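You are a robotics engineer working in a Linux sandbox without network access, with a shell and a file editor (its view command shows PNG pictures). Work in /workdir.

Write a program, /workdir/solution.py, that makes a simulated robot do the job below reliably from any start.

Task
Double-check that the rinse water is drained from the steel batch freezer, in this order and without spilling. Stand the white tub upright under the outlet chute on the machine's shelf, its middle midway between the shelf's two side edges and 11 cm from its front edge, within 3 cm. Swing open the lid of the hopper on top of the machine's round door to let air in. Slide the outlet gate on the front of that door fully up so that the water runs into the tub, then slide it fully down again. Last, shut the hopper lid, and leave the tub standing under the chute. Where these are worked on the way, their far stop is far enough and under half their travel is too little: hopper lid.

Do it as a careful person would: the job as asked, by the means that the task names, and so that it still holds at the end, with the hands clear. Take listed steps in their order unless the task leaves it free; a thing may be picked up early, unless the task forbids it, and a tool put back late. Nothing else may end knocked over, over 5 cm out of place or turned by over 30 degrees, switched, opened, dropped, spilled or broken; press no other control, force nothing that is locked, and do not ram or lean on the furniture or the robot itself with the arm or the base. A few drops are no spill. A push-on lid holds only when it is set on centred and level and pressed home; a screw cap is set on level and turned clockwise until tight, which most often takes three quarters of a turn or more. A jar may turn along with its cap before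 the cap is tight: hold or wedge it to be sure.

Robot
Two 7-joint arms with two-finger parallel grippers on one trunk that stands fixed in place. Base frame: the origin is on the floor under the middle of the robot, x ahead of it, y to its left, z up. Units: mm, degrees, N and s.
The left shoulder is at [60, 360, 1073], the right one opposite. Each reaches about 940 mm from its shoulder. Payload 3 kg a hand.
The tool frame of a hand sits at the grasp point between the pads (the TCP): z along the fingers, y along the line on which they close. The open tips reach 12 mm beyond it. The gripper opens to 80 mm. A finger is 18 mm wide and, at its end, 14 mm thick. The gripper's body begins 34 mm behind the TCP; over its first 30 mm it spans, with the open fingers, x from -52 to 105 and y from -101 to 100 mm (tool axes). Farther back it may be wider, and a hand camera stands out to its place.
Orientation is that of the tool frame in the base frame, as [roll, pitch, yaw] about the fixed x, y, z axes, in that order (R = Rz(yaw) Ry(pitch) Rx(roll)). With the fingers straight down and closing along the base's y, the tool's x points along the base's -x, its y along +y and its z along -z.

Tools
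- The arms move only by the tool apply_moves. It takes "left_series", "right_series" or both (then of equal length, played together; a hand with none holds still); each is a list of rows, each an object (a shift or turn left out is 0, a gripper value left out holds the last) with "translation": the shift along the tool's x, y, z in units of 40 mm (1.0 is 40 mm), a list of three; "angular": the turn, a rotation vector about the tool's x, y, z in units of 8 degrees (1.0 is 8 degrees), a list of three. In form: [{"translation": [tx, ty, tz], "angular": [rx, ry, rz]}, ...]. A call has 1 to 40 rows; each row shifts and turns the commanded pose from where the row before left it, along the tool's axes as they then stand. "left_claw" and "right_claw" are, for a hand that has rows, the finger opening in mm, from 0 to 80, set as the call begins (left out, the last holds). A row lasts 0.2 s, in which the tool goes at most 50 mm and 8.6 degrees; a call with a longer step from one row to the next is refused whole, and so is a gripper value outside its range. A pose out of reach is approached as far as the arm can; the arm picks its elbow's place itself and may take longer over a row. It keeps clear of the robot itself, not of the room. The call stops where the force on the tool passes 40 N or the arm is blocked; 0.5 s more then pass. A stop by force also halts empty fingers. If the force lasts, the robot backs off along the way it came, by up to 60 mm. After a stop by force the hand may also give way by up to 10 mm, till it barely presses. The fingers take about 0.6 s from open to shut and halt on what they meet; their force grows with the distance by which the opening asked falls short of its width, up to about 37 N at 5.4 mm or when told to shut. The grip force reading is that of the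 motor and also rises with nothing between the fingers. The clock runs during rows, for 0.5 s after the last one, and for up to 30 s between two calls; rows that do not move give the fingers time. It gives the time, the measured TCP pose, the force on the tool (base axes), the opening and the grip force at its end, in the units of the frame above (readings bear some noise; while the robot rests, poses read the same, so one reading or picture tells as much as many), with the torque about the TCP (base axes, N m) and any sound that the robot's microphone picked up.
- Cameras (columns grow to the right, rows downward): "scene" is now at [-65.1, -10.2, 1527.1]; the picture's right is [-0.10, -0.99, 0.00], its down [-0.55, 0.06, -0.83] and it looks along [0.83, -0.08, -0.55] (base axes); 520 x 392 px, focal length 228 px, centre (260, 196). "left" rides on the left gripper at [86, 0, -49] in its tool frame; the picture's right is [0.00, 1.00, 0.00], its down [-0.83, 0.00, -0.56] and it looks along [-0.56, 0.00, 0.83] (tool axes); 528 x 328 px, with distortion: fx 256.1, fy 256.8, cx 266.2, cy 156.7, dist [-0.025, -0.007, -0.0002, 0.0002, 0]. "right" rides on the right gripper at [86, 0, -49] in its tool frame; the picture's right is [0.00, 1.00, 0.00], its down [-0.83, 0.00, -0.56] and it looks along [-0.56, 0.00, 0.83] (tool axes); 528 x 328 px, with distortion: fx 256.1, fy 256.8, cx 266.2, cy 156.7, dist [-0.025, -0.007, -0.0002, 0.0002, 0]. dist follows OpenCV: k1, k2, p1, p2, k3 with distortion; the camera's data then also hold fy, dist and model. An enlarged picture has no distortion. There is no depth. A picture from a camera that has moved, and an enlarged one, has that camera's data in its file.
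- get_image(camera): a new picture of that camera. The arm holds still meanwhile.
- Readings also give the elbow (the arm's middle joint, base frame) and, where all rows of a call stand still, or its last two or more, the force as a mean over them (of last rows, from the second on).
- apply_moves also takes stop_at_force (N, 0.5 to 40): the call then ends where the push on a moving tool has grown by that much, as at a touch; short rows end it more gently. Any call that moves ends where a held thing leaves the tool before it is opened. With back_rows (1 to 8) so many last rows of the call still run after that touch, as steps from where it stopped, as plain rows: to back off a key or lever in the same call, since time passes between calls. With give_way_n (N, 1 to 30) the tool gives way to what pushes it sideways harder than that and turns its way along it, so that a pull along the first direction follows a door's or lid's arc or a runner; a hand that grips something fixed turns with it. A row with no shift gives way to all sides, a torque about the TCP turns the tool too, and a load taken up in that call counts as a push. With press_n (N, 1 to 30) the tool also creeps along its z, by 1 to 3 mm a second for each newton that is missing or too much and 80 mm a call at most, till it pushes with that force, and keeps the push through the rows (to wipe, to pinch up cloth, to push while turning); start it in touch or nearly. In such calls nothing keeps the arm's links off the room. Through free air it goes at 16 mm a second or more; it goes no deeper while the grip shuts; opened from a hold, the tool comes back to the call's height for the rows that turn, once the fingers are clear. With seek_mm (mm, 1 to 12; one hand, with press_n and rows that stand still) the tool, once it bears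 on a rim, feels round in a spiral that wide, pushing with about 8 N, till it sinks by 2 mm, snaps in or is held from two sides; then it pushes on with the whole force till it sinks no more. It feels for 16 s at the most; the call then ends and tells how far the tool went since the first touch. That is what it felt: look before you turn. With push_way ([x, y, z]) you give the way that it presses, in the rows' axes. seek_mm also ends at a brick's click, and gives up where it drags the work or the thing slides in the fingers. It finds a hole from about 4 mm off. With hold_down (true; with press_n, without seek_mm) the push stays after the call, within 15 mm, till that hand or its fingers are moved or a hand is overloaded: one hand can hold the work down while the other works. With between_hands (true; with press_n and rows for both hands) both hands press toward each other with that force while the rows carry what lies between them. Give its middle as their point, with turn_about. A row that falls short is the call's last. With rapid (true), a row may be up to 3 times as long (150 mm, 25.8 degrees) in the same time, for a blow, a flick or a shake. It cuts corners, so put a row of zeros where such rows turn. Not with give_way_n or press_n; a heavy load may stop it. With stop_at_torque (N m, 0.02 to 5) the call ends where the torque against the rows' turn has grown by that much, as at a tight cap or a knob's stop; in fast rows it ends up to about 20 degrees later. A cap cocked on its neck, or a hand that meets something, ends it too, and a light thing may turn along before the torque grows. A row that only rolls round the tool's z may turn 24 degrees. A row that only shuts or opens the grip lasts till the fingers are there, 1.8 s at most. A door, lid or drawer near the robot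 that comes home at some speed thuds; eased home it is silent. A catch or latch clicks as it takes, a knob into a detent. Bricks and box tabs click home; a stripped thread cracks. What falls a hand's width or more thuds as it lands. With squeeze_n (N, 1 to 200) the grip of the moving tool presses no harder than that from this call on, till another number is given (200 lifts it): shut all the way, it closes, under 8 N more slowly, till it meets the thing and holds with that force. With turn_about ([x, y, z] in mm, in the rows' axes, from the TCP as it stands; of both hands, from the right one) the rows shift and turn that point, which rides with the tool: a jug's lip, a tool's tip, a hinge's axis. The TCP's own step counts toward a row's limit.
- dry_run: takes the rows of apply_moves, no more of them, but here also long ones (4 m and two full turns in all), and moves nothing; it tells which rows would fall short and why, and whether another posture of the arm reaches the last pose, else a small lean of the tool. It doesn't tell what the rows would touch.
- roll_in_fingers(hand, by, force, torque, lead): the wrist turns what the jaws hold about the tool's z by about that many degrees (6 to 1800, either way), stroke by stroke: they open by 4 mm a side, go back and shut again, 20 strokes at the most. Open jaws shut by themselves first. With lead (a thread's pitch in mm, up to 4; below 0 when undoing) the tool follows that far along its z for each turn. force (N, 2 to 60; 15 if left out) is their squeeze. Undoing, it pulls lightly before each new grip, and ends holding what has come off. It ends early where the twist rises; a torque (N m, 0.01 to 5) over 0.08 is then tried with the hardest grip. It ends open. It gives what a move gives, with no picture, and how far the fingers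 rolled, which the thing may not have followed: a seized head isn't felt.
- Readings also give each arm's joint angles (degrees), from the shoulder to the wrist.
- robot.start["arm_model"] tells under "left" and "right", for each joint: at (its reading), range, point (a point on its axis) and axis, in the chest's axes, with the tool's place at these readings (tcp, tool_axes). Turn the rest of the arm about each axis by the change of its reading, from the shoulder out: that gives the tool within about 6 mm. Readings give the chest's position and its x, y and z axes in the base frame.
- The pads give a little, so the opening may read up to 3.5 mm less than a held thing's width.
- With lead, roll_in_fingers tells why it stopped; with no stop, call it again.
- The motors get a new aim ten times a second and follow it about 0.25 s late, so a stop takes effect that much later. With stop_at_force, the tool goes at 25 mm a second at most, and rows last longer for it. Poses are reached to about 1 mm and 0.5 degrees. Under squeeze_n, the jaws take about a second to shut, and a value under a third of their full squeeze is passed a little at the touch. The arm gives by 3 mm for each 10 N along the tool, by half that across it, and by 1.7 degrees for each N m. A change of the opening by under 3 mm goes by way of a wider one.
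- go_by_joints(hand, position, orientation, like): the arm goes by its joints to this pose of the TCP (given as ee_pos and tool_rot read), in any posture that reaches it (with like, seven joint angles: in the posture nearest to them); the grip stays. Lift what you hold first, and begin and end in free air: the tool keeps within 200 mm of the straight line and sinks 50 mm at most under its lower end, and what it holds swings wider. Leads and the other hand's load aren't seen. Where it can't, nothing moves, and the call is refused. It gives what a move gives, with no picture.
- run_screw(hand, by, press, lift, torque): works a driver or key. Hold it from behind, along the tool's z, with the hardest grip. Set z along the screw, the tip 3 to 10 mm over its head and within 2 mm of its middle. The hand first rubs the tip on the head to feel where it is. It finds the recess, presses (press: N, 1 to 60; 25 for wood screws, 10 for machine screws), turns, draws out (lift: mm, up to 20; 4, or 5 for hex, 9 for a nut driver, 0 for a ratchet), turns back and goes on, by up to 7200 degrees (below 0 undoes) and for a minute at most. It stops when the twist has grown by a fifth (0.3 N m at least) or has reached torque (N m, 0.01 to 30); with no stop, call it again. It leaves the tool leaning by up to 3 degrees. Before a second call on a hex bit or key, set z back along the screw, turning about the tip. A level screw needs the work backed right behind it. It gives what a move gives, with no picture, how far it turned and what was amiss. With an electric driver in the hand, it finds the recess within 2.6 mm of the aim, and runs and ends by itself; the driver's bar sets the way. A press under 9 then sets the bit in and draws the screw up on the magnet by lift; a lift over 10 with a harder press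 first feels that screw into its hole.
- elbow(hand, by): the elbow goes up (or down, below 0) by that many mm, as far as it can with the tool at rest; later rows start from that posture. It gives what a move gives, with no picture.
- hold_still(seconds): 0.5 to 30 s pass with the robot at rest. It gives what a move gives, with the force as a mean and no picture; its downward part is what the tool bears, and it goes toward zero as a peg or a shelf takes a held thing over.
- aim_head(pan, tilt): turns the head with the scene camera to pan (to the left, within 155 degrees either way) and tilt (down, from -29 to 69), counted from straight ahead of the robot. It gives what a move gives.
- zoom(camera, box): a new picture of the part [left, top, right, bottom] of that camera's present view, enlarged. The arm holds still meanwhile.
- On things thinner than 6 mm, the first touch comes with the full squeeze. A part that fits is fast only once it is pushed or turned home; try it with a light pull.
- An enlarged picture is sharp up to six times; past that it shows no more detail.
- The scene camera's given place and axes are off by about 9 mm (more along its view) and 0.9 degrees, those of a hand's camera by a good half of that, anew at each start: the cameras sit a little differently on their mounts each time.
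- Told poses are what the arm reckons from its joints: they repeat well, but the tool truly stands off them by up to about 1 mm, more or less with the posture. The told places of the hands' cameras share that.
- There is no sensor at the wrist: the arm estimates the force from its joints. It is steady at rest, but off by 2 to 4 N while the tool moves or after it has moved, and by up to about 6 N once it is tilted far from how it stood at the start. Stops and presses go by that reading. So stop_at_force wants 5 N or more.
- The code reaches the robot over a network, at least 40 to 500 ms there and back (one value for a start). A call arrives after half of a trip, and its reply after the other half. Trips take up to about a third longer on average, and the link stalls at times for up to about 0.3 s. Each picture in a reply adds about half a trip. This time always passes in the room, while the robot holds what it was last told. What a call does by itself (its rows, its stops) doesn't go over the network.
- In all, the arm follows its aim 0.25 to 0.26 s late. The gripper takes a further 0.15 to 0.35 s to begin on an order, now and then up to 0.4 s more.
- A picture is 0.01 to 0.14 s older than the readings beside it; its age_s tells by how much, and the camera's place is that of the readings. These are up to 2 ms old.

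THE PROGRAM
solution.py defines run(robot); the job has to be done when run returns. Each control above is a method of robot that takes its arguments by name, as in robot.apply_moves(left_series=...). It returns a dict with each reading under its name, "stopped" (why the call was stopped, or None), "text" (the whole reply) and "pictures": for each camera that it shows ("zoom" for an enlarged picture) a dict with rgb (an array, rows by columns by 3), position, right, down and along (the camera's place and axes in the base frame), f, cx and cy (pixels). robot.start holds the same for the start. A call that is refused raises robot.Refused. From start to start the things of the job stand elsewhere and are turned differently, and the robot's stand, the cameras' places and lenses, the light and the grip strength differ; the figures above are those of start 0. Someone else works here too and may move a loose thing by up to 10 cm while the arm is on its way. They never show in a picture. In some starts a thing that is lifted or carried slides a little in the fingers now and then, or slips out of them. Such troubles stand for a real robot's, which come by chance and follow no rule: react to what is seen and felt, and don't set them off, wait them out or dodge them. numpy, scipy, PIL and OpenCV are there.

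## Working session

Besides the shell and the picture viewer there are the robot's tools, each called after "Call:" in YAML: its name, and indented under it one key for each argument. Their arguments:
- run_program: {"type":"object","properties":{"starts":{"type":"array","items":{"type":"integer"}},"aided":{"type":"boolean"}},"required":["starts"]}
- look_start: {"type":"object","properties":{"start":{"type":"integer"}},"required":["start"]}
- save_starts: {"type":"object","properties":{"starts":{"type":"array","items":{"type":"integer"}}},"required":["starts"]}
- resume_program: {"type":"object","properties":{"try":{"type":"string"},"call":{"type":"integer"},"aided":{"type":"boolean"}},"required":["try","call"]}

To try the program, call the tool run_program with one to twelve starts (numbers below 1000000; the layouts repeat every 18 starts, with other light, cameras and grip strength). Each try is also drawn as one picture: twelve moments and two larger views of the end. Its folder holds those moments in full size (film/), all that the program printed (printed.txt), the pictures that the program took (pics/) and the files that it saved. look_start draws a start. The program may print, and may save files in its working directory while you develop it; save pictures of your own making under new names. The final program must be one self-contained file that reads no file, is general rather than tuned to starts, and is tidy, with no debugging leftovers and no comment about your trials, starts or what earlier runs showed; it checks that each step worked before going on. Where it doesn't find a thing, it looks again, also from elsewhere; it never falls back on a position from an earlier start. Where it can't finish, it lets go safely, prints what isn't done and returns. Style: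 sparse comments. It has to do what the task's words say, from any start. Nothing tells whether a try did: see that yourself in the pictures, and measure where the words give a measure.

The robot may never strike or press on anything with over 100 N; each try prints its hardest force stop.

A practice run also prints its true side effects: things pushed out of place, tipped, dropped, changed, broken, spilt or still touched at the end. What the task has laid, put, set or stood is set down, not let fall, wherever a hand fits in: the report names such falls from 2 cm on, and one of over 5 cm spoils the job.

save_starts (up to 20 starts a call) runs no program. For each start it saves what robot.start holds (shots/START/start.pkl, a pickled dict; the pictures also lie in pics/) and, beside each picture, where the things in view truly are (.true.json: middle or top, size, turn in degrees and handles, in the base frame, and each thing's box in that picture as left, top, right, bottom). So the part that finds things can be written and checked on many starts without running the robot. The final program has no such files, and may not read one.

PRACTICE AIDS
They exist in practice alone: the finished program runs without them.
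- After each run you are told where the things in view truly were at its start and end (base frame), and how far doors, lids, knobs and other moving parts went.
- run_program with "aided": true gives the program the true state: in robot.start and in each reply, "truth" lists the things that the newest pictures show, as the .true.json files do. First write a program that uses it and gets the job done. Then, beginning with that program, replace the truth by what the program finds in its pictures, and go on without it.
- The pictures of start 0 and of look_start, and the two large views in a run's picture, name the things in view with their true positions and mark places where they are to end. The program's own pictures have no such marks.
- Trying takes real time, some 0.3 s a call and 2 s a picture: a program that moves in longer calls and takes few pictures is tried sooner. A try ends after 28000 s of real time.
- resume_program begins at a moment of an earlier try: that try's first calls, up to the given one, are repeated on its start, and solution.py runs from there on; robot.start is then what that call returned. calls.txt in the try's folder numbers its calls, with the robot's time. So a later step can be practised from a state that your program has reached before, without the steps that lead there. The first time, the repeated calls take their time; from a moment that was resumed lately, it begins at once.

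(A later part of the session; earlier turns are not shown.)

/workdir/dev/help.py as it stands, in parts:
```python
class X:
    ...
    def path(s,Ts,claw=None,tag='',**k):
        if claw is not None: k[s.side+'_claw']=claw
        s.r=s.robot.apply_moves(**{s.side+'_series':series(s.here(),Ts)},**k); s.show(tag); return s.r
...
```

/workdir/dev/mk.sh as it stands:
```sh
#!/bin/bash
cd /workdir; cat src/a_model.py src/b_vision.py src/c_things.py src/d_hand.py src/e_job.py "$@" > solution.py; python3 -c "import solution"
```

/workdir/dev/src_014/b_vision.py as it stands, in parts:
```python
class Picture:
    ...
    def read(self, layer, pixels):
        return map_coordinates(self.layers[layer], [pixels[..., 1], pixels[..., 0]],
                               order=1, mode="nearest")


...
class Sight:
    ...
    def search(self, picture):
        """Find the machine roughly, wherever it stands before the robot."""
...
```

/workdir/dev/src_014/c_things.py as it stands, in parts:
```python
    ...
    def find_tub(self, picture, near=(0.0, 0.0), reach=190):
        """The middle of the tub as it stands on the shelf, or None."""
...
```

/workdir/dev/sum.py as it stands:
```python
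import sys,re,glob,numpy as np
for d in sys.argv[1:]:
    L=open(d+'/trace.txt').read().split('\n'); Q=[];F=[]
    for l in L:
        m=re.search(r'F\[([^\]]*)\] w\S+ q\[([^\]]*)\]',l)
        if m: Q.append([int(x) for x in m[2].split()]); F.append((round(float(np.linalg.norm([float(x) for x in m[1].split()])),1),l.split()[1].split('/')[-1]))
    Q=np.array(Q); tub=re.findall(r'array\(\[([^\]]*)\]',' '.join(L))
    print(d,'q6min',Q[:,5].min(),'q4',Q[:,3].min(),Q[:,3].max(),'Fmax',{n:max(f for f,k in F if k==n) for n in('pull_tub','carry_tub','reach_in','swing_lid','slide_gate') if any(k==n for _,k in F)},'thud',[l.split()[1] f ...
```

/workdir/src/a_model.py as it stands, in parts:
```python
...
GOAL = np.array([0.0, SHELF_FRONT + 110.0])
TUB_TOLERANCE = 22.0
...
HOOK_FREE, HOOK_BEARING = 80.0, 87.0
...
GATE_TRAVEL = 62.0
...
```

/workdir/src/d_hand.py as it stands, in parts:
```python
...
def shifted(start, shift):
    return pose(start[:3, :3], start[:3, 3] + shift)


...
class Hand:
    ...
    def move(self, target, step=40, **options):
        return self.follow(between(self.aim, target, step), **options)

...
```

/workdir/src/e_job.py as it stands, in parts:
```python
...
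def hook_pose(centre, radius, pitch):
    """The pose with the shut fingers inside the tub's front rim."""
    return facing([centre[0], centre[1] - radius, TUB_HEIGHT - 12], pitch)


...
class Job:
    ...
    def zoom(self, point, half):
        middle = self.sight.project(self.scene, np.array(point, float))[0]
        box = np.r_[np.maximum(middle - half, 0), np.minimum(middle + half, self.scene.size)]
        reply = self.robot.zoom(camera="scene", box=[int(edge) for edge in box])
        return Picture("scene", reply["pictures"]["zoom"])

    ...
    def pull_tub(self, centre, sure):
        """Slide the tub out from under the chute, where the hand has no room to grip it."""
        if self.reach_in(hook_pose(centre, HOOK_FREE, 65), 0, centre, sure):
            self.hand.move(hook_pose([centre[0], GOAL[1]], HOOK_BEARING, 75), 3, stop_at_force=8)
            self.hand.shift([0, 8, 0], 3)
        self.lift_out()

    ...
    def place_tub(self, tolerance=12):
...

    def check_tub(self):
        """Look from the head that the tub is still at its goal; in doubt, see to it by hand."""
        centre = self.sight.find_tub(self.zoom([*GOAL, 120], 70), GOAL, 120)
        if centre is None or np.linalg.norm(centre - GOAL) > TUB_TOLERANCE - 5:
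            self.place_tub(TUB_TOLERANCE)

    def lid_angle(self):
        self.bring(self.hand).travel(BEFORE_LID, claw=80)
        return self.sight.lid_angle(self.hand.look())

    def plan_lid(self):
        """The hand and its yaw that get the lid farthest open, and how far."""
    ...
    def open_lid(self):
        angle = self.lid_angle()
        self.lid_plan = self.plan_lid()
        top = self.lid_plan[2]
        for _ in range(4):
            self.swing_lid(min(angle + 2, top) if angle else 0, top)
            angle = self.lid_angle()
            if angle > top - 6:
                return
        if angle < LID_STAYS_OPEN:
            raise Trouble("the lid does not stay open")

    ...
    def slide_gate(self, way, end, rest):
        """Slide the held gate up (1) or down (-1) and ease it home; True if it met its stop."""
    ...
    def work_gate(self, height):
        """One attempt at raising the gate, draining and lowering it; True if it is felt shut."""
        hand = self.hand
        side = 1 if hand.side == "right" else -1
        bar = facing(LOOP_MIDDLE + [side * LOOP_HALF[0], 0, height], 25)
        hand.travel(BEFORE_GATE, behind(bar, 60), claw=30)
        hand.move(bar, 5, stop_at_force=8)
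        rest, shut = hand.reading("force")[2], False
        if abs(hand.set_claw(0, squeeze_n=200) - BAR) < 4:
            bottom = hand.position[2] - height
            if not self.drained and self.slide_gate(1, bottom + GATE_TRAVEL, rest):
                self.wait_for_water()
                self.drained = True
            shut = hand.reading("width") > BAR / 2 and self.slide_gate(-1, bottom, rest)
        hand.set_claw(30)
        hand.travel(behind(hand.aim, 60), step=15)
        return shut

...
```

```bash
cd /workdir; python3 dev/sum.py runs/021_start*; for s in 7 11; do echo; grep place_tub runs/021_start$s/trace.txt | grep -v hold_still | sed "s/\[(.hopper[^]]*\]//; s/place_tub.//; s/array//" | cut -c1-170; done
```

```text
runs/021_start10 q6min -6 q4 50 150 Fmax {'pull_tub': 3.3, 'carry_tub': 3.3, 'reach_in': 2.8, 'swing_lid': 13.3, 'slide_gate': 24.5} thud [] grips 1 looks 3 water 3 tub  -0.7, -45.8, 108. 
runs/021_start11 q6min -1 q4 66 139 Fmax {'pull_tub': 1.6, 'carry_tub': 3.9, 'reach_in': 2.3, 'swing_lid': 9.3, 'slide_gate': 25.8} thud [] grips 2 looks 5 water 3 tub  -0., -46., 108.
runs/021_start13 q6min -5 q4 71 163 Fmax {'pull_tub': 3.2, 'carry_tub': 3.9, 'reach_in': 3.8, 'swing_lid': 8.9, 'slide_gate': 21.0} thud [] grips 1 looks 3 water 3 tub   1.4, -46.5, 108. 
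runs/021_start7 q6min -3 q4 67 161 Fmax {'pull_tub': 3.3, 'carry_tub': 3.7, 'reach_in': 3.9, 'swing_lid': 6.8, 'slide_gate': 26.3} thud [] grips 1 looks 3 water 3 tub   0.7, -51.5, 108. 

29.3 r [ -58.6 -202.   601.7] F[ 2.5 -0.1  2.5] w80.1 q[ 21 -41  -2 156  18  39 -38]    [(([-15.6,  53.9, 108. ]), 0)]
31.5 locate_tub r [ -59.2 -172.   336.3] F[ 2.3 -0.1  2. ] w80.1 q[ 45   5 -13 153  68   6 -80]    [(([-15.6,  53.9, 108. ]), 0)]
   pic5 locate_tub/look right  [(([-15.6,  53.9, 108. ]), 0)]
34.9 pull_tub/reach_in r [-16.3 -46.6 244.5] F[ 1.1 -1.   1.7] w0.0 q[  38   34   -8  122   92   10 -103]    [(([-15.6,  53.9, 108. ]), 0)]
   pic6 pull_tub/reach_in/look right  [(([-15.6,  53.9, 108. ]), 0)]
39.2 pull_tub/reach_in r [-15.8 -27.2 204.1] F[0.6 0.2 1.6] w0.0 q[  37   42   -6  115   97    9 -107]    [(([-15.6,  53.9, 108. ]), 0)]
47.6 pull_tub r [ -15.6 -138.9  204.9] F[1.6 1.2 2.6] w0.0 q[  36   34   -8  132   89    8 -103]    [(([-17. , -46.5, 111. ]), 2)]
48.9 pull_tub r [ -16.  -131.5  203.8] F[2.3 0.  2.3] w0.0 q[  36   34   -8  131   88    8 -101]    [(([-17. , -43.7, 108. ]), 0)]
50.9 pull_tub/lift_out r [ -16.3 -146.1  259.5] F[ 1.9 -0.1  1.5] w0.0 q[ 40  24 -12 140  74  10 -89]    [(([-17. , -43.7, 108. ]), 0)]
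52.2 locate_tub r [ -58.5 -172.4  336.5] F[ 1.9 -0.5  3. ] w80.1 q[ 44   5 -12 154  68   6 -80]    [(([-17. , -43.7, 108. ]), 0)]
   pic7 locate_tub/look right  [(([-17. , -43.7, 108. ]), 0)]
56.2 carry_tub/reach_in r [-126.9  -62.2  247.1] F[1.8 0.4 0.8] w80.1 q[  51   33   -5  126  103   -3 -102]    [(([-17. , -43.7, 108. ]), 0)]
   pic8 carry_tub/reach_in/look right  [(([-17. , -43.7, 108. ]), 0)]
61.2 carry_tub/reach_in r [-124.   -46.2  205. ] F[2.5 1.7 2.4] w80.1 q[  55   41  -10  119  111    0 -108]    [(([-17. , -43.7, 108. ]), 0)]
63.8 carry_tub/set_claw r [-124.   -46.2  205. ] F[3.1 1.4 3.1] w4.8 q[  54   41  -10  119  110    1 -108]    [(([-17.7, -44.4, 109. ]), 1)]
65.1 carry_tub r [-124.2  -46.6  215.8] F[ 3.3  0.6 -1.3] w4.8 q[  53   39   -8  120  107    0 -105]    [(([-18.4, -45.1, 119. ]), 1)]
66.6 carry_tub r [-106.3  -52.1  216.5] F[3.4 1.4 0.6] w4.8 q[  53   39  -10  121  107    1 -107]    [(([  0. , -50.7, 120. ]), 1)]
68.5 carry_tub r [-106.9  -52.7  205. ] F[1.8 0.4 1.3] w4.8 q[  54   41  -11  120  111    2 -110]    [(([ -0.7, -51.5, 109. ]), 1)]
70.8 carry_tub/set_claw r [-106.1  -52.3  204.8] F[1.8 1.  1.3] w79.7 q[  54   41  -11  120  111    2 -110]    [(([  0.7, -51.5, 108. ]), 0)]
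72.7 carry_tub/lift_out r [-110.9  -73.   257.2] F[ 1.5 -1.2  3.6] w79.7 q[  50   30   -6  129  101   -2 -102]    [(([  0.7, -51.5, 108. ]), 0)]
74.3 locate_tub r [ -58.5 -172.3  336.8] F[-0.1  1.5 -0.9] w79.7 q[ 44   5 -13 154  68   6 -80]    [(([  0.7, -51.5, 108. ]), 0)]
   pic9 locate_tub/look right  [(([  0.7, -51.5, 108. ]), 0)]
78.0 r [ -58.6 -202.6  601.8] F[3.7 0.8 2.2] w79.7 q[ 23 -41  -5 156  15  38 -36]    [(([  0.7, -51.5, 108. ]), 0)]

25.4 r [ -60.4 -199.7  598.2] F[-1.6 -0.2 -0.2] w80.1 q[ 10 -25  37 139 -10  41  54]    [(([-20.,  54., 108.]), 0)]
27.4 locate_tub r [ -59.8 -169.7  332.6] F[ 0.4 -1.  -0.5] w80.1 q[  0  19  41 136 -66  27  97]    [(([-20.,  54., 108.]), 0)]
   pic5 locate_tub/look right  [(([-20.,  54., 108.]), 0)]
30.3 pull_tub/reach_in r [-20.3 -44.8 241.3] F[-0.2 -0.6 -0.9] w0.0 q[  4  40  25 117 -89  24 104]    [(([-20.,  54., 108.]), 0)]
   pic6 pull_tub/reach_in/look right  [(([-20.,  54., 108.]), 0)]
34.1 pull_tub/reach_in r [-20.4 -25.7 201.1] F[-1.2 -1.  -0.9] w0.0 q[  6  47  22 111 -92  24 105]    [(([-20.,  54., 108.]), 0)]
42.1 pull_tub r [ -20.6 -135.7  201.8] F[ 0.5  1.3 -0.8] w0.0 q[  4  41  28 126 -85  23 104]    [(([-22., -47., 108.]), 0)]
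43.3 pull_tub r [ -20.3 -127.9  201.5] F[ 0.5 -1.2 -0.6] w0.0 q[  3  41  27 125 -84  23 103]    [(([-22., -48., 108.]), 0)]
45.1 pull_tub/lift_out r [ -20.7 -143.5  256.7] F[0.5 0.1 0. ] w0.0 q[  0  31  32 132 -75  24  97]    [(([-22., -48., 108.]), 0)]
46.3 locate_tub r [ -59.5 -169.4  333.2] F[ 0.1 -0.7  0.1] w80.1 q[ -1  19  42 136 -66  27  96]    [(([-22., -48., 108.]), 0)]
   pic7 locate_tub/look right  [(([-22., -48., 108.]), 0)]
49.0 carry_tub/reach_in r [-132.6  -65.5  243.1] F[ 0.1 -1.3 -0.4] w80.1 q[ 13  47  31 105 -72  40  93]    [(([-22., -48., 108.]), 0)]
   pic8 carry_tub/reach_in/look right  [(([-22., -48., 108.]), 0)]
52.7 carry_tub/reach_in r [-129.1  -49.4  201.7] F[ 2.  -1.   0.2] w80.1 q[ 14  54  29 100 -76  38  94]    [(([-22., -48., 108.]), 0)]
55.1 carry_tub/set_claw r [-128.9  -49.2  201.4] F[ 0.3 -1.5 -0.6] w3.5 q[ 14  54  29 100 -76  38  94]    [(([-23., -42., 110.]), 1)]
56.3 carry_tub r [-128.7  -49.4  213.1] F[ 1.  -1.3 -3.5] w3.5 q[ 14  52  30 101 -75  39  94]    [(([-23., -42., 121.]), 1)]
57.9 carry_tub r [-107.2  -49.2  213. ] F[-0.5 -0.6 -3.2] w3.5 q[ 12  50  29 104 -76  37  94]    [(([ -1., -42., 121.]), 1)]
59.5 carry_tub r [-107.3  -49.   201.3] F[ 1.4 -1.9 -0.9] w3.5 q[ 13  52  28 103 -77  36  95]    [(([ -1., -42., 110.]), 1)]
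61.9 carry_tub/set_claw r [-106.8  -49.5  201.3] F[ 0.8 -0.9 -1.1] w79.6 q[ 13  52  28 104 -77  36  95]    [(([ -0., -41., 108.]), 0)]
63.9 carry_tub/lift_out r [-111.5  -70.3  255.2] F[-0.7 -0.7 -1.4] w79.6 q[ 10  44  32 110 -73  39  94]    [(([  8., -15., 108.]), 0)]
65.2 locate_tub r [ -59.5 -168.9  332.5] F[ 0.5 -0.3 -0.7] w79.6 q[  0  19  40 136 -66  26  97]    [(([ 25.,  39., 108.]), 0)]
   pic9 locate_tub/look right  [(([ 25.,  39., 108.]), 0)]
68.2 pull_tub/reach_in r [ 24.1 -58.8 242.2] F[-1.  -0.9  0.3] w0.0 q[ -1  36  25 123 -96  21 108]    [(([ 25.,  39., 108.]), 0)]
   pic10 pull_tub/reach_in/look right  [(([ 25.,  39., 108.]), 0)]
72.0 pull_tub/reach_in r [ 24.5 -39.2 201.7] F[ 0.1 -2.1  0.9] w0.0 q[   1   44   23  117 -101   22  110]    [(([ 25.,  39., 108.]), 0)]
79.2 pull_tub r [  24.7 -135.7  202.1] F[0.3 1.  0.3] w0.0 q[ -1  38  27 130 -92  21 107]    [(([ 24., -48., 108.]), 0)]
80.4 pull_tub r [  24.4 -128.7  201.2] F[ 0.2 -1.3  0.2] w0.0 q[ -2  39  26 129 -91  21 106]    [(([ 24., -47., 108.]), 0)]
82.2 pull_tub/lift_out r [  24.2 -143.3  256.6] F[-0.5 -1.2 -1.5] w0.0 q[ -5  29  31 136 -79  20  97]    [(([ 24., -47., 108.]), 0)]
83.4 locate_tub r [ -59.1 -169.4  332.9] F[ 1.4 -1.1 -0.7] w79.6 q[  0  19  40 136 -66  27  97]    [(([ 24., -47., 108.]), 0)]
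   pic11 locate_tub/look right  [(([ 24., -47., 108.]), 0)]
86.1 carry_tub/reach_in r [-87.2 -64.3 242.9] F[ 0.1 -1.  -0.6] w79.6 q[  9  44  31 112 -76  37  95]    [(([ 24., -47., 108.]), 0)]
   pic12 carry_tub/reach_in/look right  [(([ 24., -47., 108.]), 0)]
89.8 carry_tub/reach_in r [-83.7 -47.5 201.7] F[ 1.  -1.3 -0.2] w79.6 q[ 11  50  28 106 -79  35  96]    [(([ 24., -47., 108.]), 0)]
92.3 carry_tub/set_claw r [-83.5 -47.4 201.2] F[ 0.6 -0.8  0.2] w2.9 q[ 10  50  28 106 -79  34  96]    [(([ 22., -43., 110.]), 1)]
93.5 carry_tub r [-83.6 -47.4 213.3] F[ 1.3 -0.3 -3.4] w2.9 q[ 10  49  28 107 -78  35  95]    [(([ 23., -44., 122.]), 2)]
95.1 carry_tub r [-107.4  -48.9  213.7] F[ 1.2 -0.4 -2.7] w2.9 q[ 11  51  30 104 -77  38  94]    [(([ -1., -45., 123.]), 2)]
96.7 carry_tub r [-107.4  -49.5  201.8] F[ 0.3 -1.1 -2.2] w2.9 q[ 12  52  29 103 -78  37  95]    [(([ -1., -46., 111.]), 2)]
98.9 carry_tub/set_claw r [-107.3  -49.7  201.4] F[ 0.2 -0.5 -1.6] w80.1 q[ 12  52  29 104 -78  37  96]    [(([ -0., -46., 108.]), 0)]
100.7 carry_tub/lift_out r [-111.5  -70.3  254.9] F[ 0.8 -0.4 -1.7] w80.1 q[ 10  44  32 110 -73  39  94]    [(([ -0., -46., 108.]), 0)]
102.4 locate_tub r [ -59.9 -170.2  333.5] F[-1.4 -0.3 -1.9] w80.1 q[ -2  20  42 136 -67  27  97]    [(([ -0., -46., 108.]), 0)]
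   pic13 locate_tub/look right  [(([ -0., -46., 108.]), 0)]
105.8 r [ -60.  -200.7  598.5] F[-1.1 -1.  -0.7] w80.1 q[  7 -26  40 139  -8  41  52]    [(([ -0., -46., 108.]), 0)]
```

View /workdir/runs/021_start13/film.png

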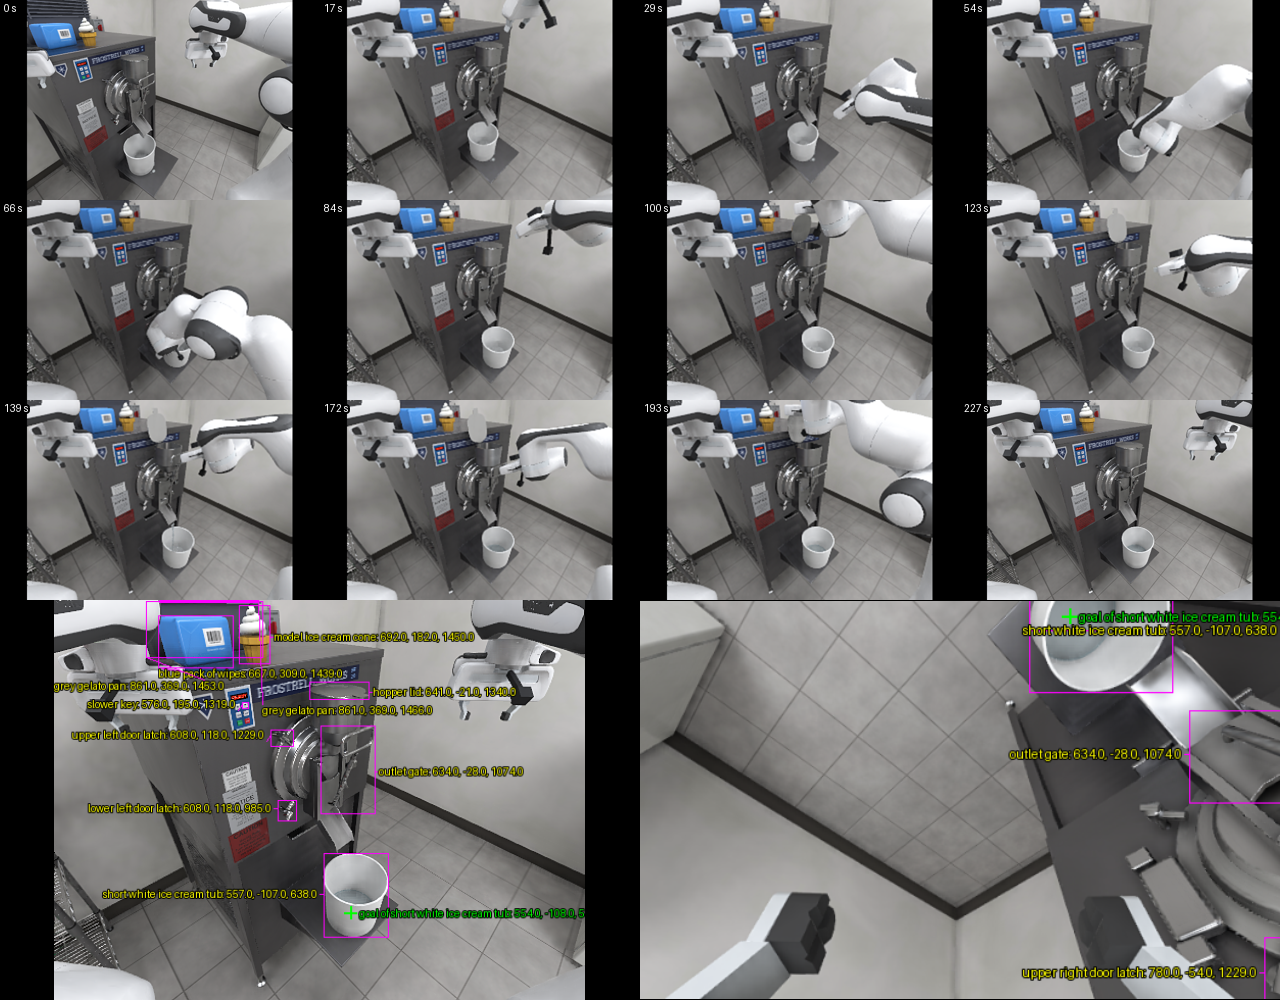

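```bash
cd /workdir; cat > dev/ed.py <<'E'
def sub(path, old, new):
    s=open(path).read(); assert s.count(old)==1,(path,old[:50],s.count(old)); open(path,'w').write(s.replace(old,new))
def between(path, a, b, new):
    s=open(path).read(); i=s.index(a); j=s.index(b,i); open(path,'w').write(s[:i]+new+s[j:])
A,B,C,D,J='src/a_model.py','src/b_vision.py','src/c_things.py','src/d_hand.py','src/e_job.py'
E
python3 - <<'E'
import sys; sys.path.insert(0,'dev')
from ed import *
sub(J,'''            self.hand.move(hook_pose([centre[0], GOAL[1]], HOOK_BEARING, 75), 3, stop_at_force=8)
''','''            # Rising a little on the way keeps the tub from tipping forward.
            end = shifted(hook_pose([centre[0], GOAL[1]], HOOK_BEARING, 77), [0, 0, 4])
            self.hand.move(end, 3, stop_at_force=8)
''')
between(J,'    def check_tub(','    def lid_angle(','''    def tub_offset(self):
        """How far from its goal the head sees the tub, or None."""
        centre = self.sight.find_tub(self.zoom([*GOAL, 120], 70), GOAL, 120)
        return None if centre is None else np.linalg.norm(centre - GOAL)

    def check_tub(self):
        offset = self.tub_offset()
        if offset is None or offset > TUB_TOLERANCE - 5:
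            self.place_tub(TUB_TOLERANCE)

''')
sub(J,'''        angle = self.lid_angle()
        self.lid_plan = self.plan_lid()
''','''        angle = self.lid_angle()
        self.check_tub()
        self.lid_plan = self.plan_lid()
''')
sub(J,'''            if not self.drained and self.slide_gate(1, bottom + GATE_TRAVEL, rest):
''','''            wanted = not self.drained and (self.tub_offset() or 0) < TUB_TOLERANCE + 10
            if wanted and self.slide_gate(1, bottom + GATE_TRAVEL, rest):
''')
s=open('dev/sum.py').read()
s=s.replace("'tub',tub[-1]","'tilt',[re.search(r'\\]\\), (\\d+)\\)',l)[1] for l in L if re.search(r' \\S*pull_tub [rl] ',l) and 'array' in l][::2],'tub',tub[-1]")
open('dev/sum.py','w').write(s)
E
dev/mk.sh dev/wrap.py; python3 dev/sum.py runs/021_start7
```

```text
runs/021_start7 q6min -3 q4 67 161 Fmax {'pull_tub': 3.3, 'carry_tub': 3.7, 'reach_in': 3.9, 'swing_lid': 6.8, 'slide_gate': 26.3} thud [] grips 1 looks 3 water 3 tilt ['2'] tub   0.7, -51.5, 108. 
```

Call:
run_program:
  starts: [15,17,21,32,19,26]
  aided: true

```text
start 15: the program ran to its end; ended at 230 s after 128 calls; force stops 0; side effects: none; picture: runs/022_start15/film.png
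truly, at the start (base frame, mm): short white ice cream tub middle [585.0, 103.0, 638.0], turned -49.0 degrees; batch freezer shelf top [589.0, -2.0, 530.0], turned -45.0 degrees; hopper lid middle [641.0, 50.0, 1340.0], turned to -0.0 degrees (shut 0.0, open 102.0); outlet gate middle [635.0, 43.0, 1074.0], slid to -0.0 (shut 0.0, open 62.0); upper left door latch middle [608.0, 189.0, 1229.0], turned to -0.0 degrees (shut 0.0, open 110.0); blue pack of wipes middle [660.0, 330.0, 1439.0], turned -35.0 degrees; model ice cream cone middle [685.0, 203.0, 1450.0], turned -45.0 degrees
truly, at the end (base frame, mm): short white ice cream tub middle [561.0, -29.0, 638.0], turned -34.0 degrees; batch freezer shelf top [589.0, -2.0, 530.0], turned -45.0 degrees; hopper lid middle [641.0, 49.0, 1340.0], turned to -0.0 degrees (shut 0.0, open 102.0); outlet gate middle [634.0, 43.0, 1074.0], slid to -0.0 (shut 0.0, open 62.0); upper left door latch middle [608.0, 189.0, 1229.0], turned to -0.0 degrees (shut 0.0, open 110.0); blue pack of wipes middle [660.0, 330.0, 1439.0], turned -35.0 degrees; model ice cream cone middle [685.0, 203.0, 1450.0], turned -45.0 degrees
truly, parts that move: hopper lid turns from 0 (shut) to 102 (open) degrees: -0 at the start, -0 to 102 on the way, -0 at the end; outlet gate slides from 0 (shut) to 62 (open) mm: -0 at the start, -0 to 62 on the way, -0 at the end; upper left door latch turns from 0 (shut) to 110 (open) degrees: -0 at the start, -0 to -0 on the way, -0 at the end; barrel door turns from 0 (shut) to 100 (open) degrees: 0 at the start, 0 to 0.4 on the way, 0.3 at the end; cold key slides from 0 (shut) to 2 (open) mm: -0 at the start, -0 to -0 on the way, -0 at the end; faster key slides from 0 (shut) to 2 (open) mm: -0 at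 the start, -0 to -0 on the way, -0 at the end; green start key slides from 0 (shut) to 2 (open) mm: -0 at the start, -0 to -0 on the way, -0 at the end; temperature key slides from 0 (shut) to 2 (open) mm: -0 at the start, -0 to -0 on the way, -0 at the end
Done: the water is drained into the tub; gate and lid are shut.
err [-0.3  0.2  1.5] 0.05 1.1

start 17: the program ran to its end; ended at 191 s after 111 calls; force stops 0; side effects: none; picture: runs/022_start17/film.png
truly, at the start (base frame, mm): short white ice cream tub middle [588.0, -4.0, 638.0], turned 69.0 degrees; batch freezer shelf top [589.0, -73.0, 530.0], turned -45.0 degrees; hopper lid middle [641.0, -20.0, 1340.0], turned to -0.0 degrees (shut 0.0, open 102.0); outlet gate middle [635.0, -27.0, 1074.0], slid to -0.0 (shut 0.0, open 62.0); blue pack of wipes middle [679.0, 240.0, 1439.0], turned -35.0 degrees; upper left door latch middle [608.0, 118.0, 1229.0], turned to -0.0 degrees (shut 0.0, open 110.0); upper right door latch middle [780.0, -54.0, 1229.0], turned to 0.0 degrees (shut 0.0, open 110.0); model ice cream cone middle [704.0, 113.0, 1450.0], turned -45.0 degrees; lower left door latch middle [608.0, 118.0, 985.0], turned to -0.0 degrees (shut 0.0, open 110.0); grey gelato pan middle [873.0, 301.0, 1453.0], turned -45.0 degrees; grey gelato pan middle [873.0, 301.0, 1466.0], turned -45.0 degrees
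truly, at the end (base frame, mm): short white ice cream tub middle [555.0, -107.0, 638.0], turned 70.0 degrees; batch freezer shelf top [589.0, -73.0, 530.0], turned -45.0 degrees; hopper lid middle [641.0, -21.0, 1340.0], turned to -0.0 degrees (shut 0.0, open 102.0); outlet gate middle [634.0, -28.0, 1074.0], slid to -0.0 (shut 0.0, open 62.0); blue pack of wipes middle [679.0, 240.0, 1439.0], turned -35.0 degrees; upper left door latch middle [608.0, 118.0, 1229.0], turned to -0.0 degrees (shut 0.0, open 110.0); model ice cream cone middle [704.0, 113.0, 1450.0], turned -45.0 degrees; upper right door latch middle [780.0, -54.0, 1229.0], turned to 0.0 degrees (shut 0.0, open 110.0); lower left door latch middle [608.0, 118.0, 985.0], turned to -0.0 degrees (shut 0.0, open 110.0); grey gelato pan middle [873.0, 301.0, 1453.0], turned -45.0 degrees; grey gelato pan middle [873.0, 301.0, 1466.0], turned -45.0 degrees
truly, parts that move: hopper lid turns from 0 (shut) to 102 (open) degrees: -0 at the start, -0 to 102 on the way, -0 at the end; outlet gate slides from 0 (shut) to 62 (open) mm: -0 at the start, -0 to 62 on the way, -0 at the end; upper left door latch turns from 0 (shut) to 110 (open) degrees: -0 at the start, -0 to -0 on the way, -0 at the end; upper right door latch turns from 0 (shut) to 110 (open) degrees: 0 at the start, 0 to 0 on the way, 0 at the end; lower left door latch turns from 0 (shut) to 110 (open) degrees: -0 at the start, -0 to -0 on the way, -0 at the end; barrel door turns from 0 (shut) to 100 (open) degrees: 0 at the start, 0 to 0.5 on the way, 0.2 at the end; cold key slides from 0 (shut) to 2 (open) mm: -0 at the start, -0 to -0 on the way, -0 at the end; faster key slides from 0 (shut) to 2 (open) mm: -0 at the start, -0 to -0 on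 the way, -0 at the end
Done: the water is drained into the tub; gate and lid are shut.
err [ 0.9 -2.2 -0.1] -0.16 1.0

start 21: the program ran to its end; ended at 237 s after 121 calls; force stops 0; side effects: none; picture: runs/022_start21/film.png
truly, at the start (base frame, mm): short white ice cream tub middle [682.0, -30.0, 638.0], turned -20.0 degrees; batch freezer shelf top [695.0, -108.0, 530.0], turned -45.0 degrees; hopper lid middle [748.0, -56.0, 1340.0], turned to -0.0 degrees (shut 0.0, open 102.0); outlet gate middle [741.0, -63.0, 1074.0], slid to -0.0 (shut 0.0, open 62.0); blue pack of wipes middle [783.0, 207.0, 1439.0], turned -35.0 degrees; upper left door latch middle [714.0, 83.0, 1229.0], turned to -0.0 degrees (shut 0.0, open 110.0)
truly, at the end (base frame, mm): short white ice cream tub middle [668.0, -140.0, 638.0], turned -16.0 degrees; batch freezer shelf top [695.0, -108.0, 530.0], turned -45.0 degrees; hopper lid middle [747.0, -57.0, 1340.0], turned to -0.0 degrees (shut 0.0, open 102.0); outlet gate middle [740.0, -64.0, 1074.0], slid to -0.0 (shut 0.0, open 62.0); blue pack of wipes middle [783.0, 207.0, 1439.0], turned -35.0 degrees; upper left door latch middle [714.0, 83.0, 1229.0], turned to -0.0 degrees (shut 0.0, open 110.0)
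truly, parts that move: hopper lid turns from 0 (shut) to 102 (open) degrees: -0 at the start, -0 to 102 on the way, -0 at the end; outlet gate slides from 0 (shut) to 62 (open) mm: -0 at the start, -0 to 62 on the way, -0 at the end; upper left door latch turns from 0 (shut) to 110 (open) degrees: -0 at the start, -0 to -0 on the way, -0 at the end; barrel door turns from 0 (shut) to 100 (open) degrees: 0 at the start, 0 to 0.5 on the way, 0.5 at the end; cold key slides from 0 (shut) to 2 (open) mm: -0 at the start, -0 to -0 on the way, -0 at the end; faster key slides from 0 (shut) to 2 (open) mm: -0 at the start, -0 to -0 on the way, -0 at the end; green start key slides from 0 (shut) to 2 (open) mm: -0 at the start, -0 to -0 on the way, -0 at the end; temperature key slides from 0 (shut) to 2 (open) mm: -0 at the start, -0 to -0 on the way, -0 at the end
Done: the water is drained into the tub; gate and lid are shut.
err [ 2.3 -0.8  0.5] 0.06 1.1

start 32: the program ran to its end; ended at 223 s after 121 calls; force stops 0; side effects: none; picture: runs/022_start32/film.png
truly, at the start (base frame, mm): short white ice cream tub middle [651.0, 11.0, 638.0], turned 107.0 degrees; hopper lid middle [651.0, -40.0, 1340.0], turned to -0.0 degrees (shut 0.0, open 102.0); outlet gate middle [645.0, -34.0, 1074.0], slid to -0.0 (shut 0.0, open 62.0); upper right door latch middle [618.0, -179.0, 1229.0], turned to 0.0 degrees (shut 0.0, open 110.0)
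truly, at the end (base frame, mm): short white ice cream tub middle [563.0, 49.0, 638.0], turned 105.0 degrees; hopper lid middle [651.0, -40.0, 1340.0], turned to -0.0 degrees (shut 0.0, open 102.0); outlet gate middle [645.0, -34.0, 1074.0], slid to -0.0 (shut 0.0, open 62.0); upper right door latch middle [618.0, -179.0, 1229.0], turned to 0.0 degrees (shut 0.0, open 110.0); upper left door latch middle [790.0, -7.0, 1229.0], turned to -0.0 degrees (shut 0.0, open 110.0); cold key middle [880.0, 39.0, 1300.0], slid to -0.0 (shut 0.0, open 2.0); faster key middle [880.0, 39.0, 1319.0], slid to -0.0 (shut 0.0, open 2.0); green start key middle [880.0, 39.0, 1282.0], slid to -0.0 (shut 0.0, open 2.0); temperature key middle [866.0, 25.0, 1300.0], slid to -0.0 (shut 0.0, open 2.0); slower key middle [866.0, 25.0, 1319.0], slid to -0.0 (shut 0.0, open 2.0); red stop key middle [866.0, 25.0, 1282.0], slid to -0.0 (shut 0.0, open 2.0)
truly, parts that move: hopper lid turns from 0 (shut) to 102 (open) degrees: -0 at the start, -0 to 102 on the way, -0 at the end; outlet gate slides from 0 (shut) to 62 (open) mm: -0 at the start, -0 to 62 on the way, -0 at the end; upper right door latch turns from 0 (shut) to 110 (open) degrees: 0 at the start, 0 to 0 on the way, 0 at the end; barrel door turns from 0 (shut) to 100 (open) degrees: 0 at the start, 0 to 0.1 on the way, -0 at the end; upper left door latch turns from 0 (shut) to 110 (open) degrees: -0 at the start, -0 to -0 on the way, -0 at the end; slower key slides from 0 (shut) to 2 (open) mm: -0 at the start, -0 to -0 on the way, -0 at the end; temperature key slides from 0 (shut) to 2 (open) mm: -0 at the start, -0 to -0 on the way, -0 at the end; red stop key slides from 0 (shut) to 2 (open) mm: -0 at the start, -0 to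 -0 on the way, -0 at the end
Done: the water is drained into the tub; gate and lid are shut.
err [-0.6 -2.1 -0.7] 0.05 1.0

start 19: the program ran to its end; ended at 207 s after 115 calls; force stops 0; side effects: none; picture: runs/022_start19/film.png
truly, at the start (base frame, mm): short white ice cream tub middle [622.0, 54.0, 638.0], turned -161.0 degrees; batch freezer shelf top [624.0, -37.0, 530.0], turned -45.0 degrees; hopper lid middle [677.0, 15.0, 1340.0], turned to -0.0 degrees (shut 0.0, open 102.0); outlet gate middle [670.0, 8.0, 1074.0], slid to -0.0 (shut 0.0, open 62.0); blue pack of wipes middle [699.0, 291.0, 1439.0], turned -35.0 degrees; upper left door latch middle [643.0, 154.0, 1229.0], turned to -0.0 degrees (shut 0.0, open 110.0); model ice cream cone middle [724.0, 164.0, 1450.0], turned -45.0 degrees; upper right door latch middle [815.0, -19.0, 1229.0], turned to 0.0 degrees (shut 0.0, open 110.0); lower left door latch middle [643.0, 154.0, 985.0], turned to -0.0 degrees (shut 0.0, open 110.0)
truly, at the end (base frame, mm): short white ice cream tub middle [591.0, -68.0, 638.0], turned -156.0 degrees; batch freezer shelf top [624.0, -37.0, 530.0], turned -45.0 degrees; hopper lid middle [676.0, 13.0, 1340.0], turned to -0.0 degrees (shut 0.0, open 102.0); outlet gate middle [669.0, 6.0, 1075.0], slid to 1.1 (shut 0.0, open 62.0); blue pack of wipes middle [699.0, 291.0, 1439.0], turned -35.0 degrees; upper left door latch middle [643.0, 154.0, 1229.0], turned to -0.0 degrees (shut 0.0, open 110.0); model ice cream cone middle [724.0, 164.0, 1450.0], turned -45.0 degrees; lower left door latch middle [643.0, 154.0, 985.0], turned to -0.0 degrees (shut 0.0, open 110.0); upper right door latch middle [815.0, -19.0, 1229.0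], turned to 0.0 degrees (shut 0.0, open 110.0)
truly, parts that move: hopper lid turns from 0 (shut) to 102 (open) degrees: -0 at the start, -0 to 102 on the way, -0 at the end; outlet gate slides from 0 (shut) to 62 (open) mm: -0 at the start, -0 to 62 on the way, 1.1 at the end; upper left door latch turns from 0 (shut) to 110 (open) degrees: -0 at the start, -0 to -0 on the way, -0 at the end; upper right door latch turns from 0 (shut) to 110 (open) degrees: 0 at the start, 0 to 0 on the way, 0 at the end; lower left door latch turns from 0 (shut) to 110 (open) degrees: -0 at the start, -0 to -0 on the way, -0 at the end; barrel door turns from 0 (shut) to 100 (open) degrees: 0 at the start, 0 to 0.6 on the way, 0.6 at the end; cold key slides from 0 (shut) to 2 (open) mm: -0 at the start, -0 to -0 on the way, -0 at the end; faster key slides from 0 (shut) to 2 (open) mm: -0 at the start, -0 to -0 on the way, -0 at the end
Done: the water is drained into the tub; gate and lid are shut.
err [ 2.  -0.6 -0. ] 0.3 1.1

start 26: the program ran to its end; ended at 247 s after 128 calls; force stops 0; side effects: none; picture: runs/022_start26/film.png
truly, at the start (base frame, mm): short white ice cream tub middle [624.0, -31.0, 638.0], turned -61.0 degrees; batch freezer shelf top [624.0, -108.0, 530.0], turned -45.0 degrees; hopper lid middle [677.0, -56.0, 1340.0], turned to -0.0 degrees (shut 0.0, open 102.0); outlet gate middle [670.0, -63.0, 1074.0], slid to -0.0 (shut 0.0, open 62.0); blue pack of wipes middle [697.0, 268.0, 1439.0], turned -35.0 degrees; upper left door latch middle [643.0, 83.0, 1229.0], turned to -0.0 degrees (shut 0.0, open 110.0); upper right door latch middle [815.0, -89.0, 1229.0], turned to 0.0 degrees (shut 0.0, open 110.0);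 model ice cream cone middle [722.0, 141.0, 1450.0], turned -45.0 degrees; barrel door middle [728.0, -12.0, 1098.0], turned to 0.0 degrees (shut 0.0, open 100.0)
truly, at the end (base frame, mm): short white ice cream tub middle [591.0, -140.0, 638.0], turned -60.0 degrees; batch freezer shelf top [624.0, -108.0, 530.0], turned -45.0 degrees; hopper lid middle [676.0, -57.0, 1340.0], turned to -0.0 degrees (shut 0.0, open 102.0); outlet gate middle [669.0, -64.0, 1074.0], slid to -0.0 (shut 0.0, open 62.0); blue pack of wipes middle [697.0, 268.0, 1439.0], turned -35.0 degrees; upper left door latch middle [643.0, 83.0, 1229.0], turned to -0.0 degrees (shut 0.0, open 110.0); upper right door latch middle [815.0, -89.0, 1229.0], turned to 0.0 degrees (shut 0.0, open 110.0); model ice cream cone middle [722.0, 141.0, 1450.0], turned -45.0 degrees; barrel door middle [727.0, -14.0, 1098.0], turned to 0.5 degrees (shut 0.0, open 100.0)
truly, parts that move: hopper lid turns from 0 (shut) to 102 (open) degrees: -0 at the start, -0 to 102 on the way, -0 at the end; outlet gate slides from 0 (shut) to 62 (open) mm: -0 at the start, -0 to 62 on the way, -0 at the end; upper left door latch turns from 0 (shut) to 110 (open) degrees: -0 at the start, -0 to -0 on the way, -0 at the end; upper right door latch turns from 0 (shut) to 110 (open) degrees: 0 at the start, 0 to 0 on the way, 0 at the end; barrel door turns from 0 (shut) to 100 (open) degrees: 0 at the start, 0 to 0.5 on the way, 0.5 at the end; cold key slides from 0 (shut) to 2 (open) mm: -0 at the start, -0 to -0 on the way, -0 at the end; faster key slides from 0 (shut) to 2 (open) mm: -0 at the start, -0 to -0 on the way, -0 at the end; green start key slides from 0 (shut) to 2 (open) mm: -0 at the start, -0 to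 -0 on the way, -0 at the end
Done: the water is drained into the tub; gate and lid are shut.
err [ 0.1 -1.4  0.4] 0.06 1.1
```

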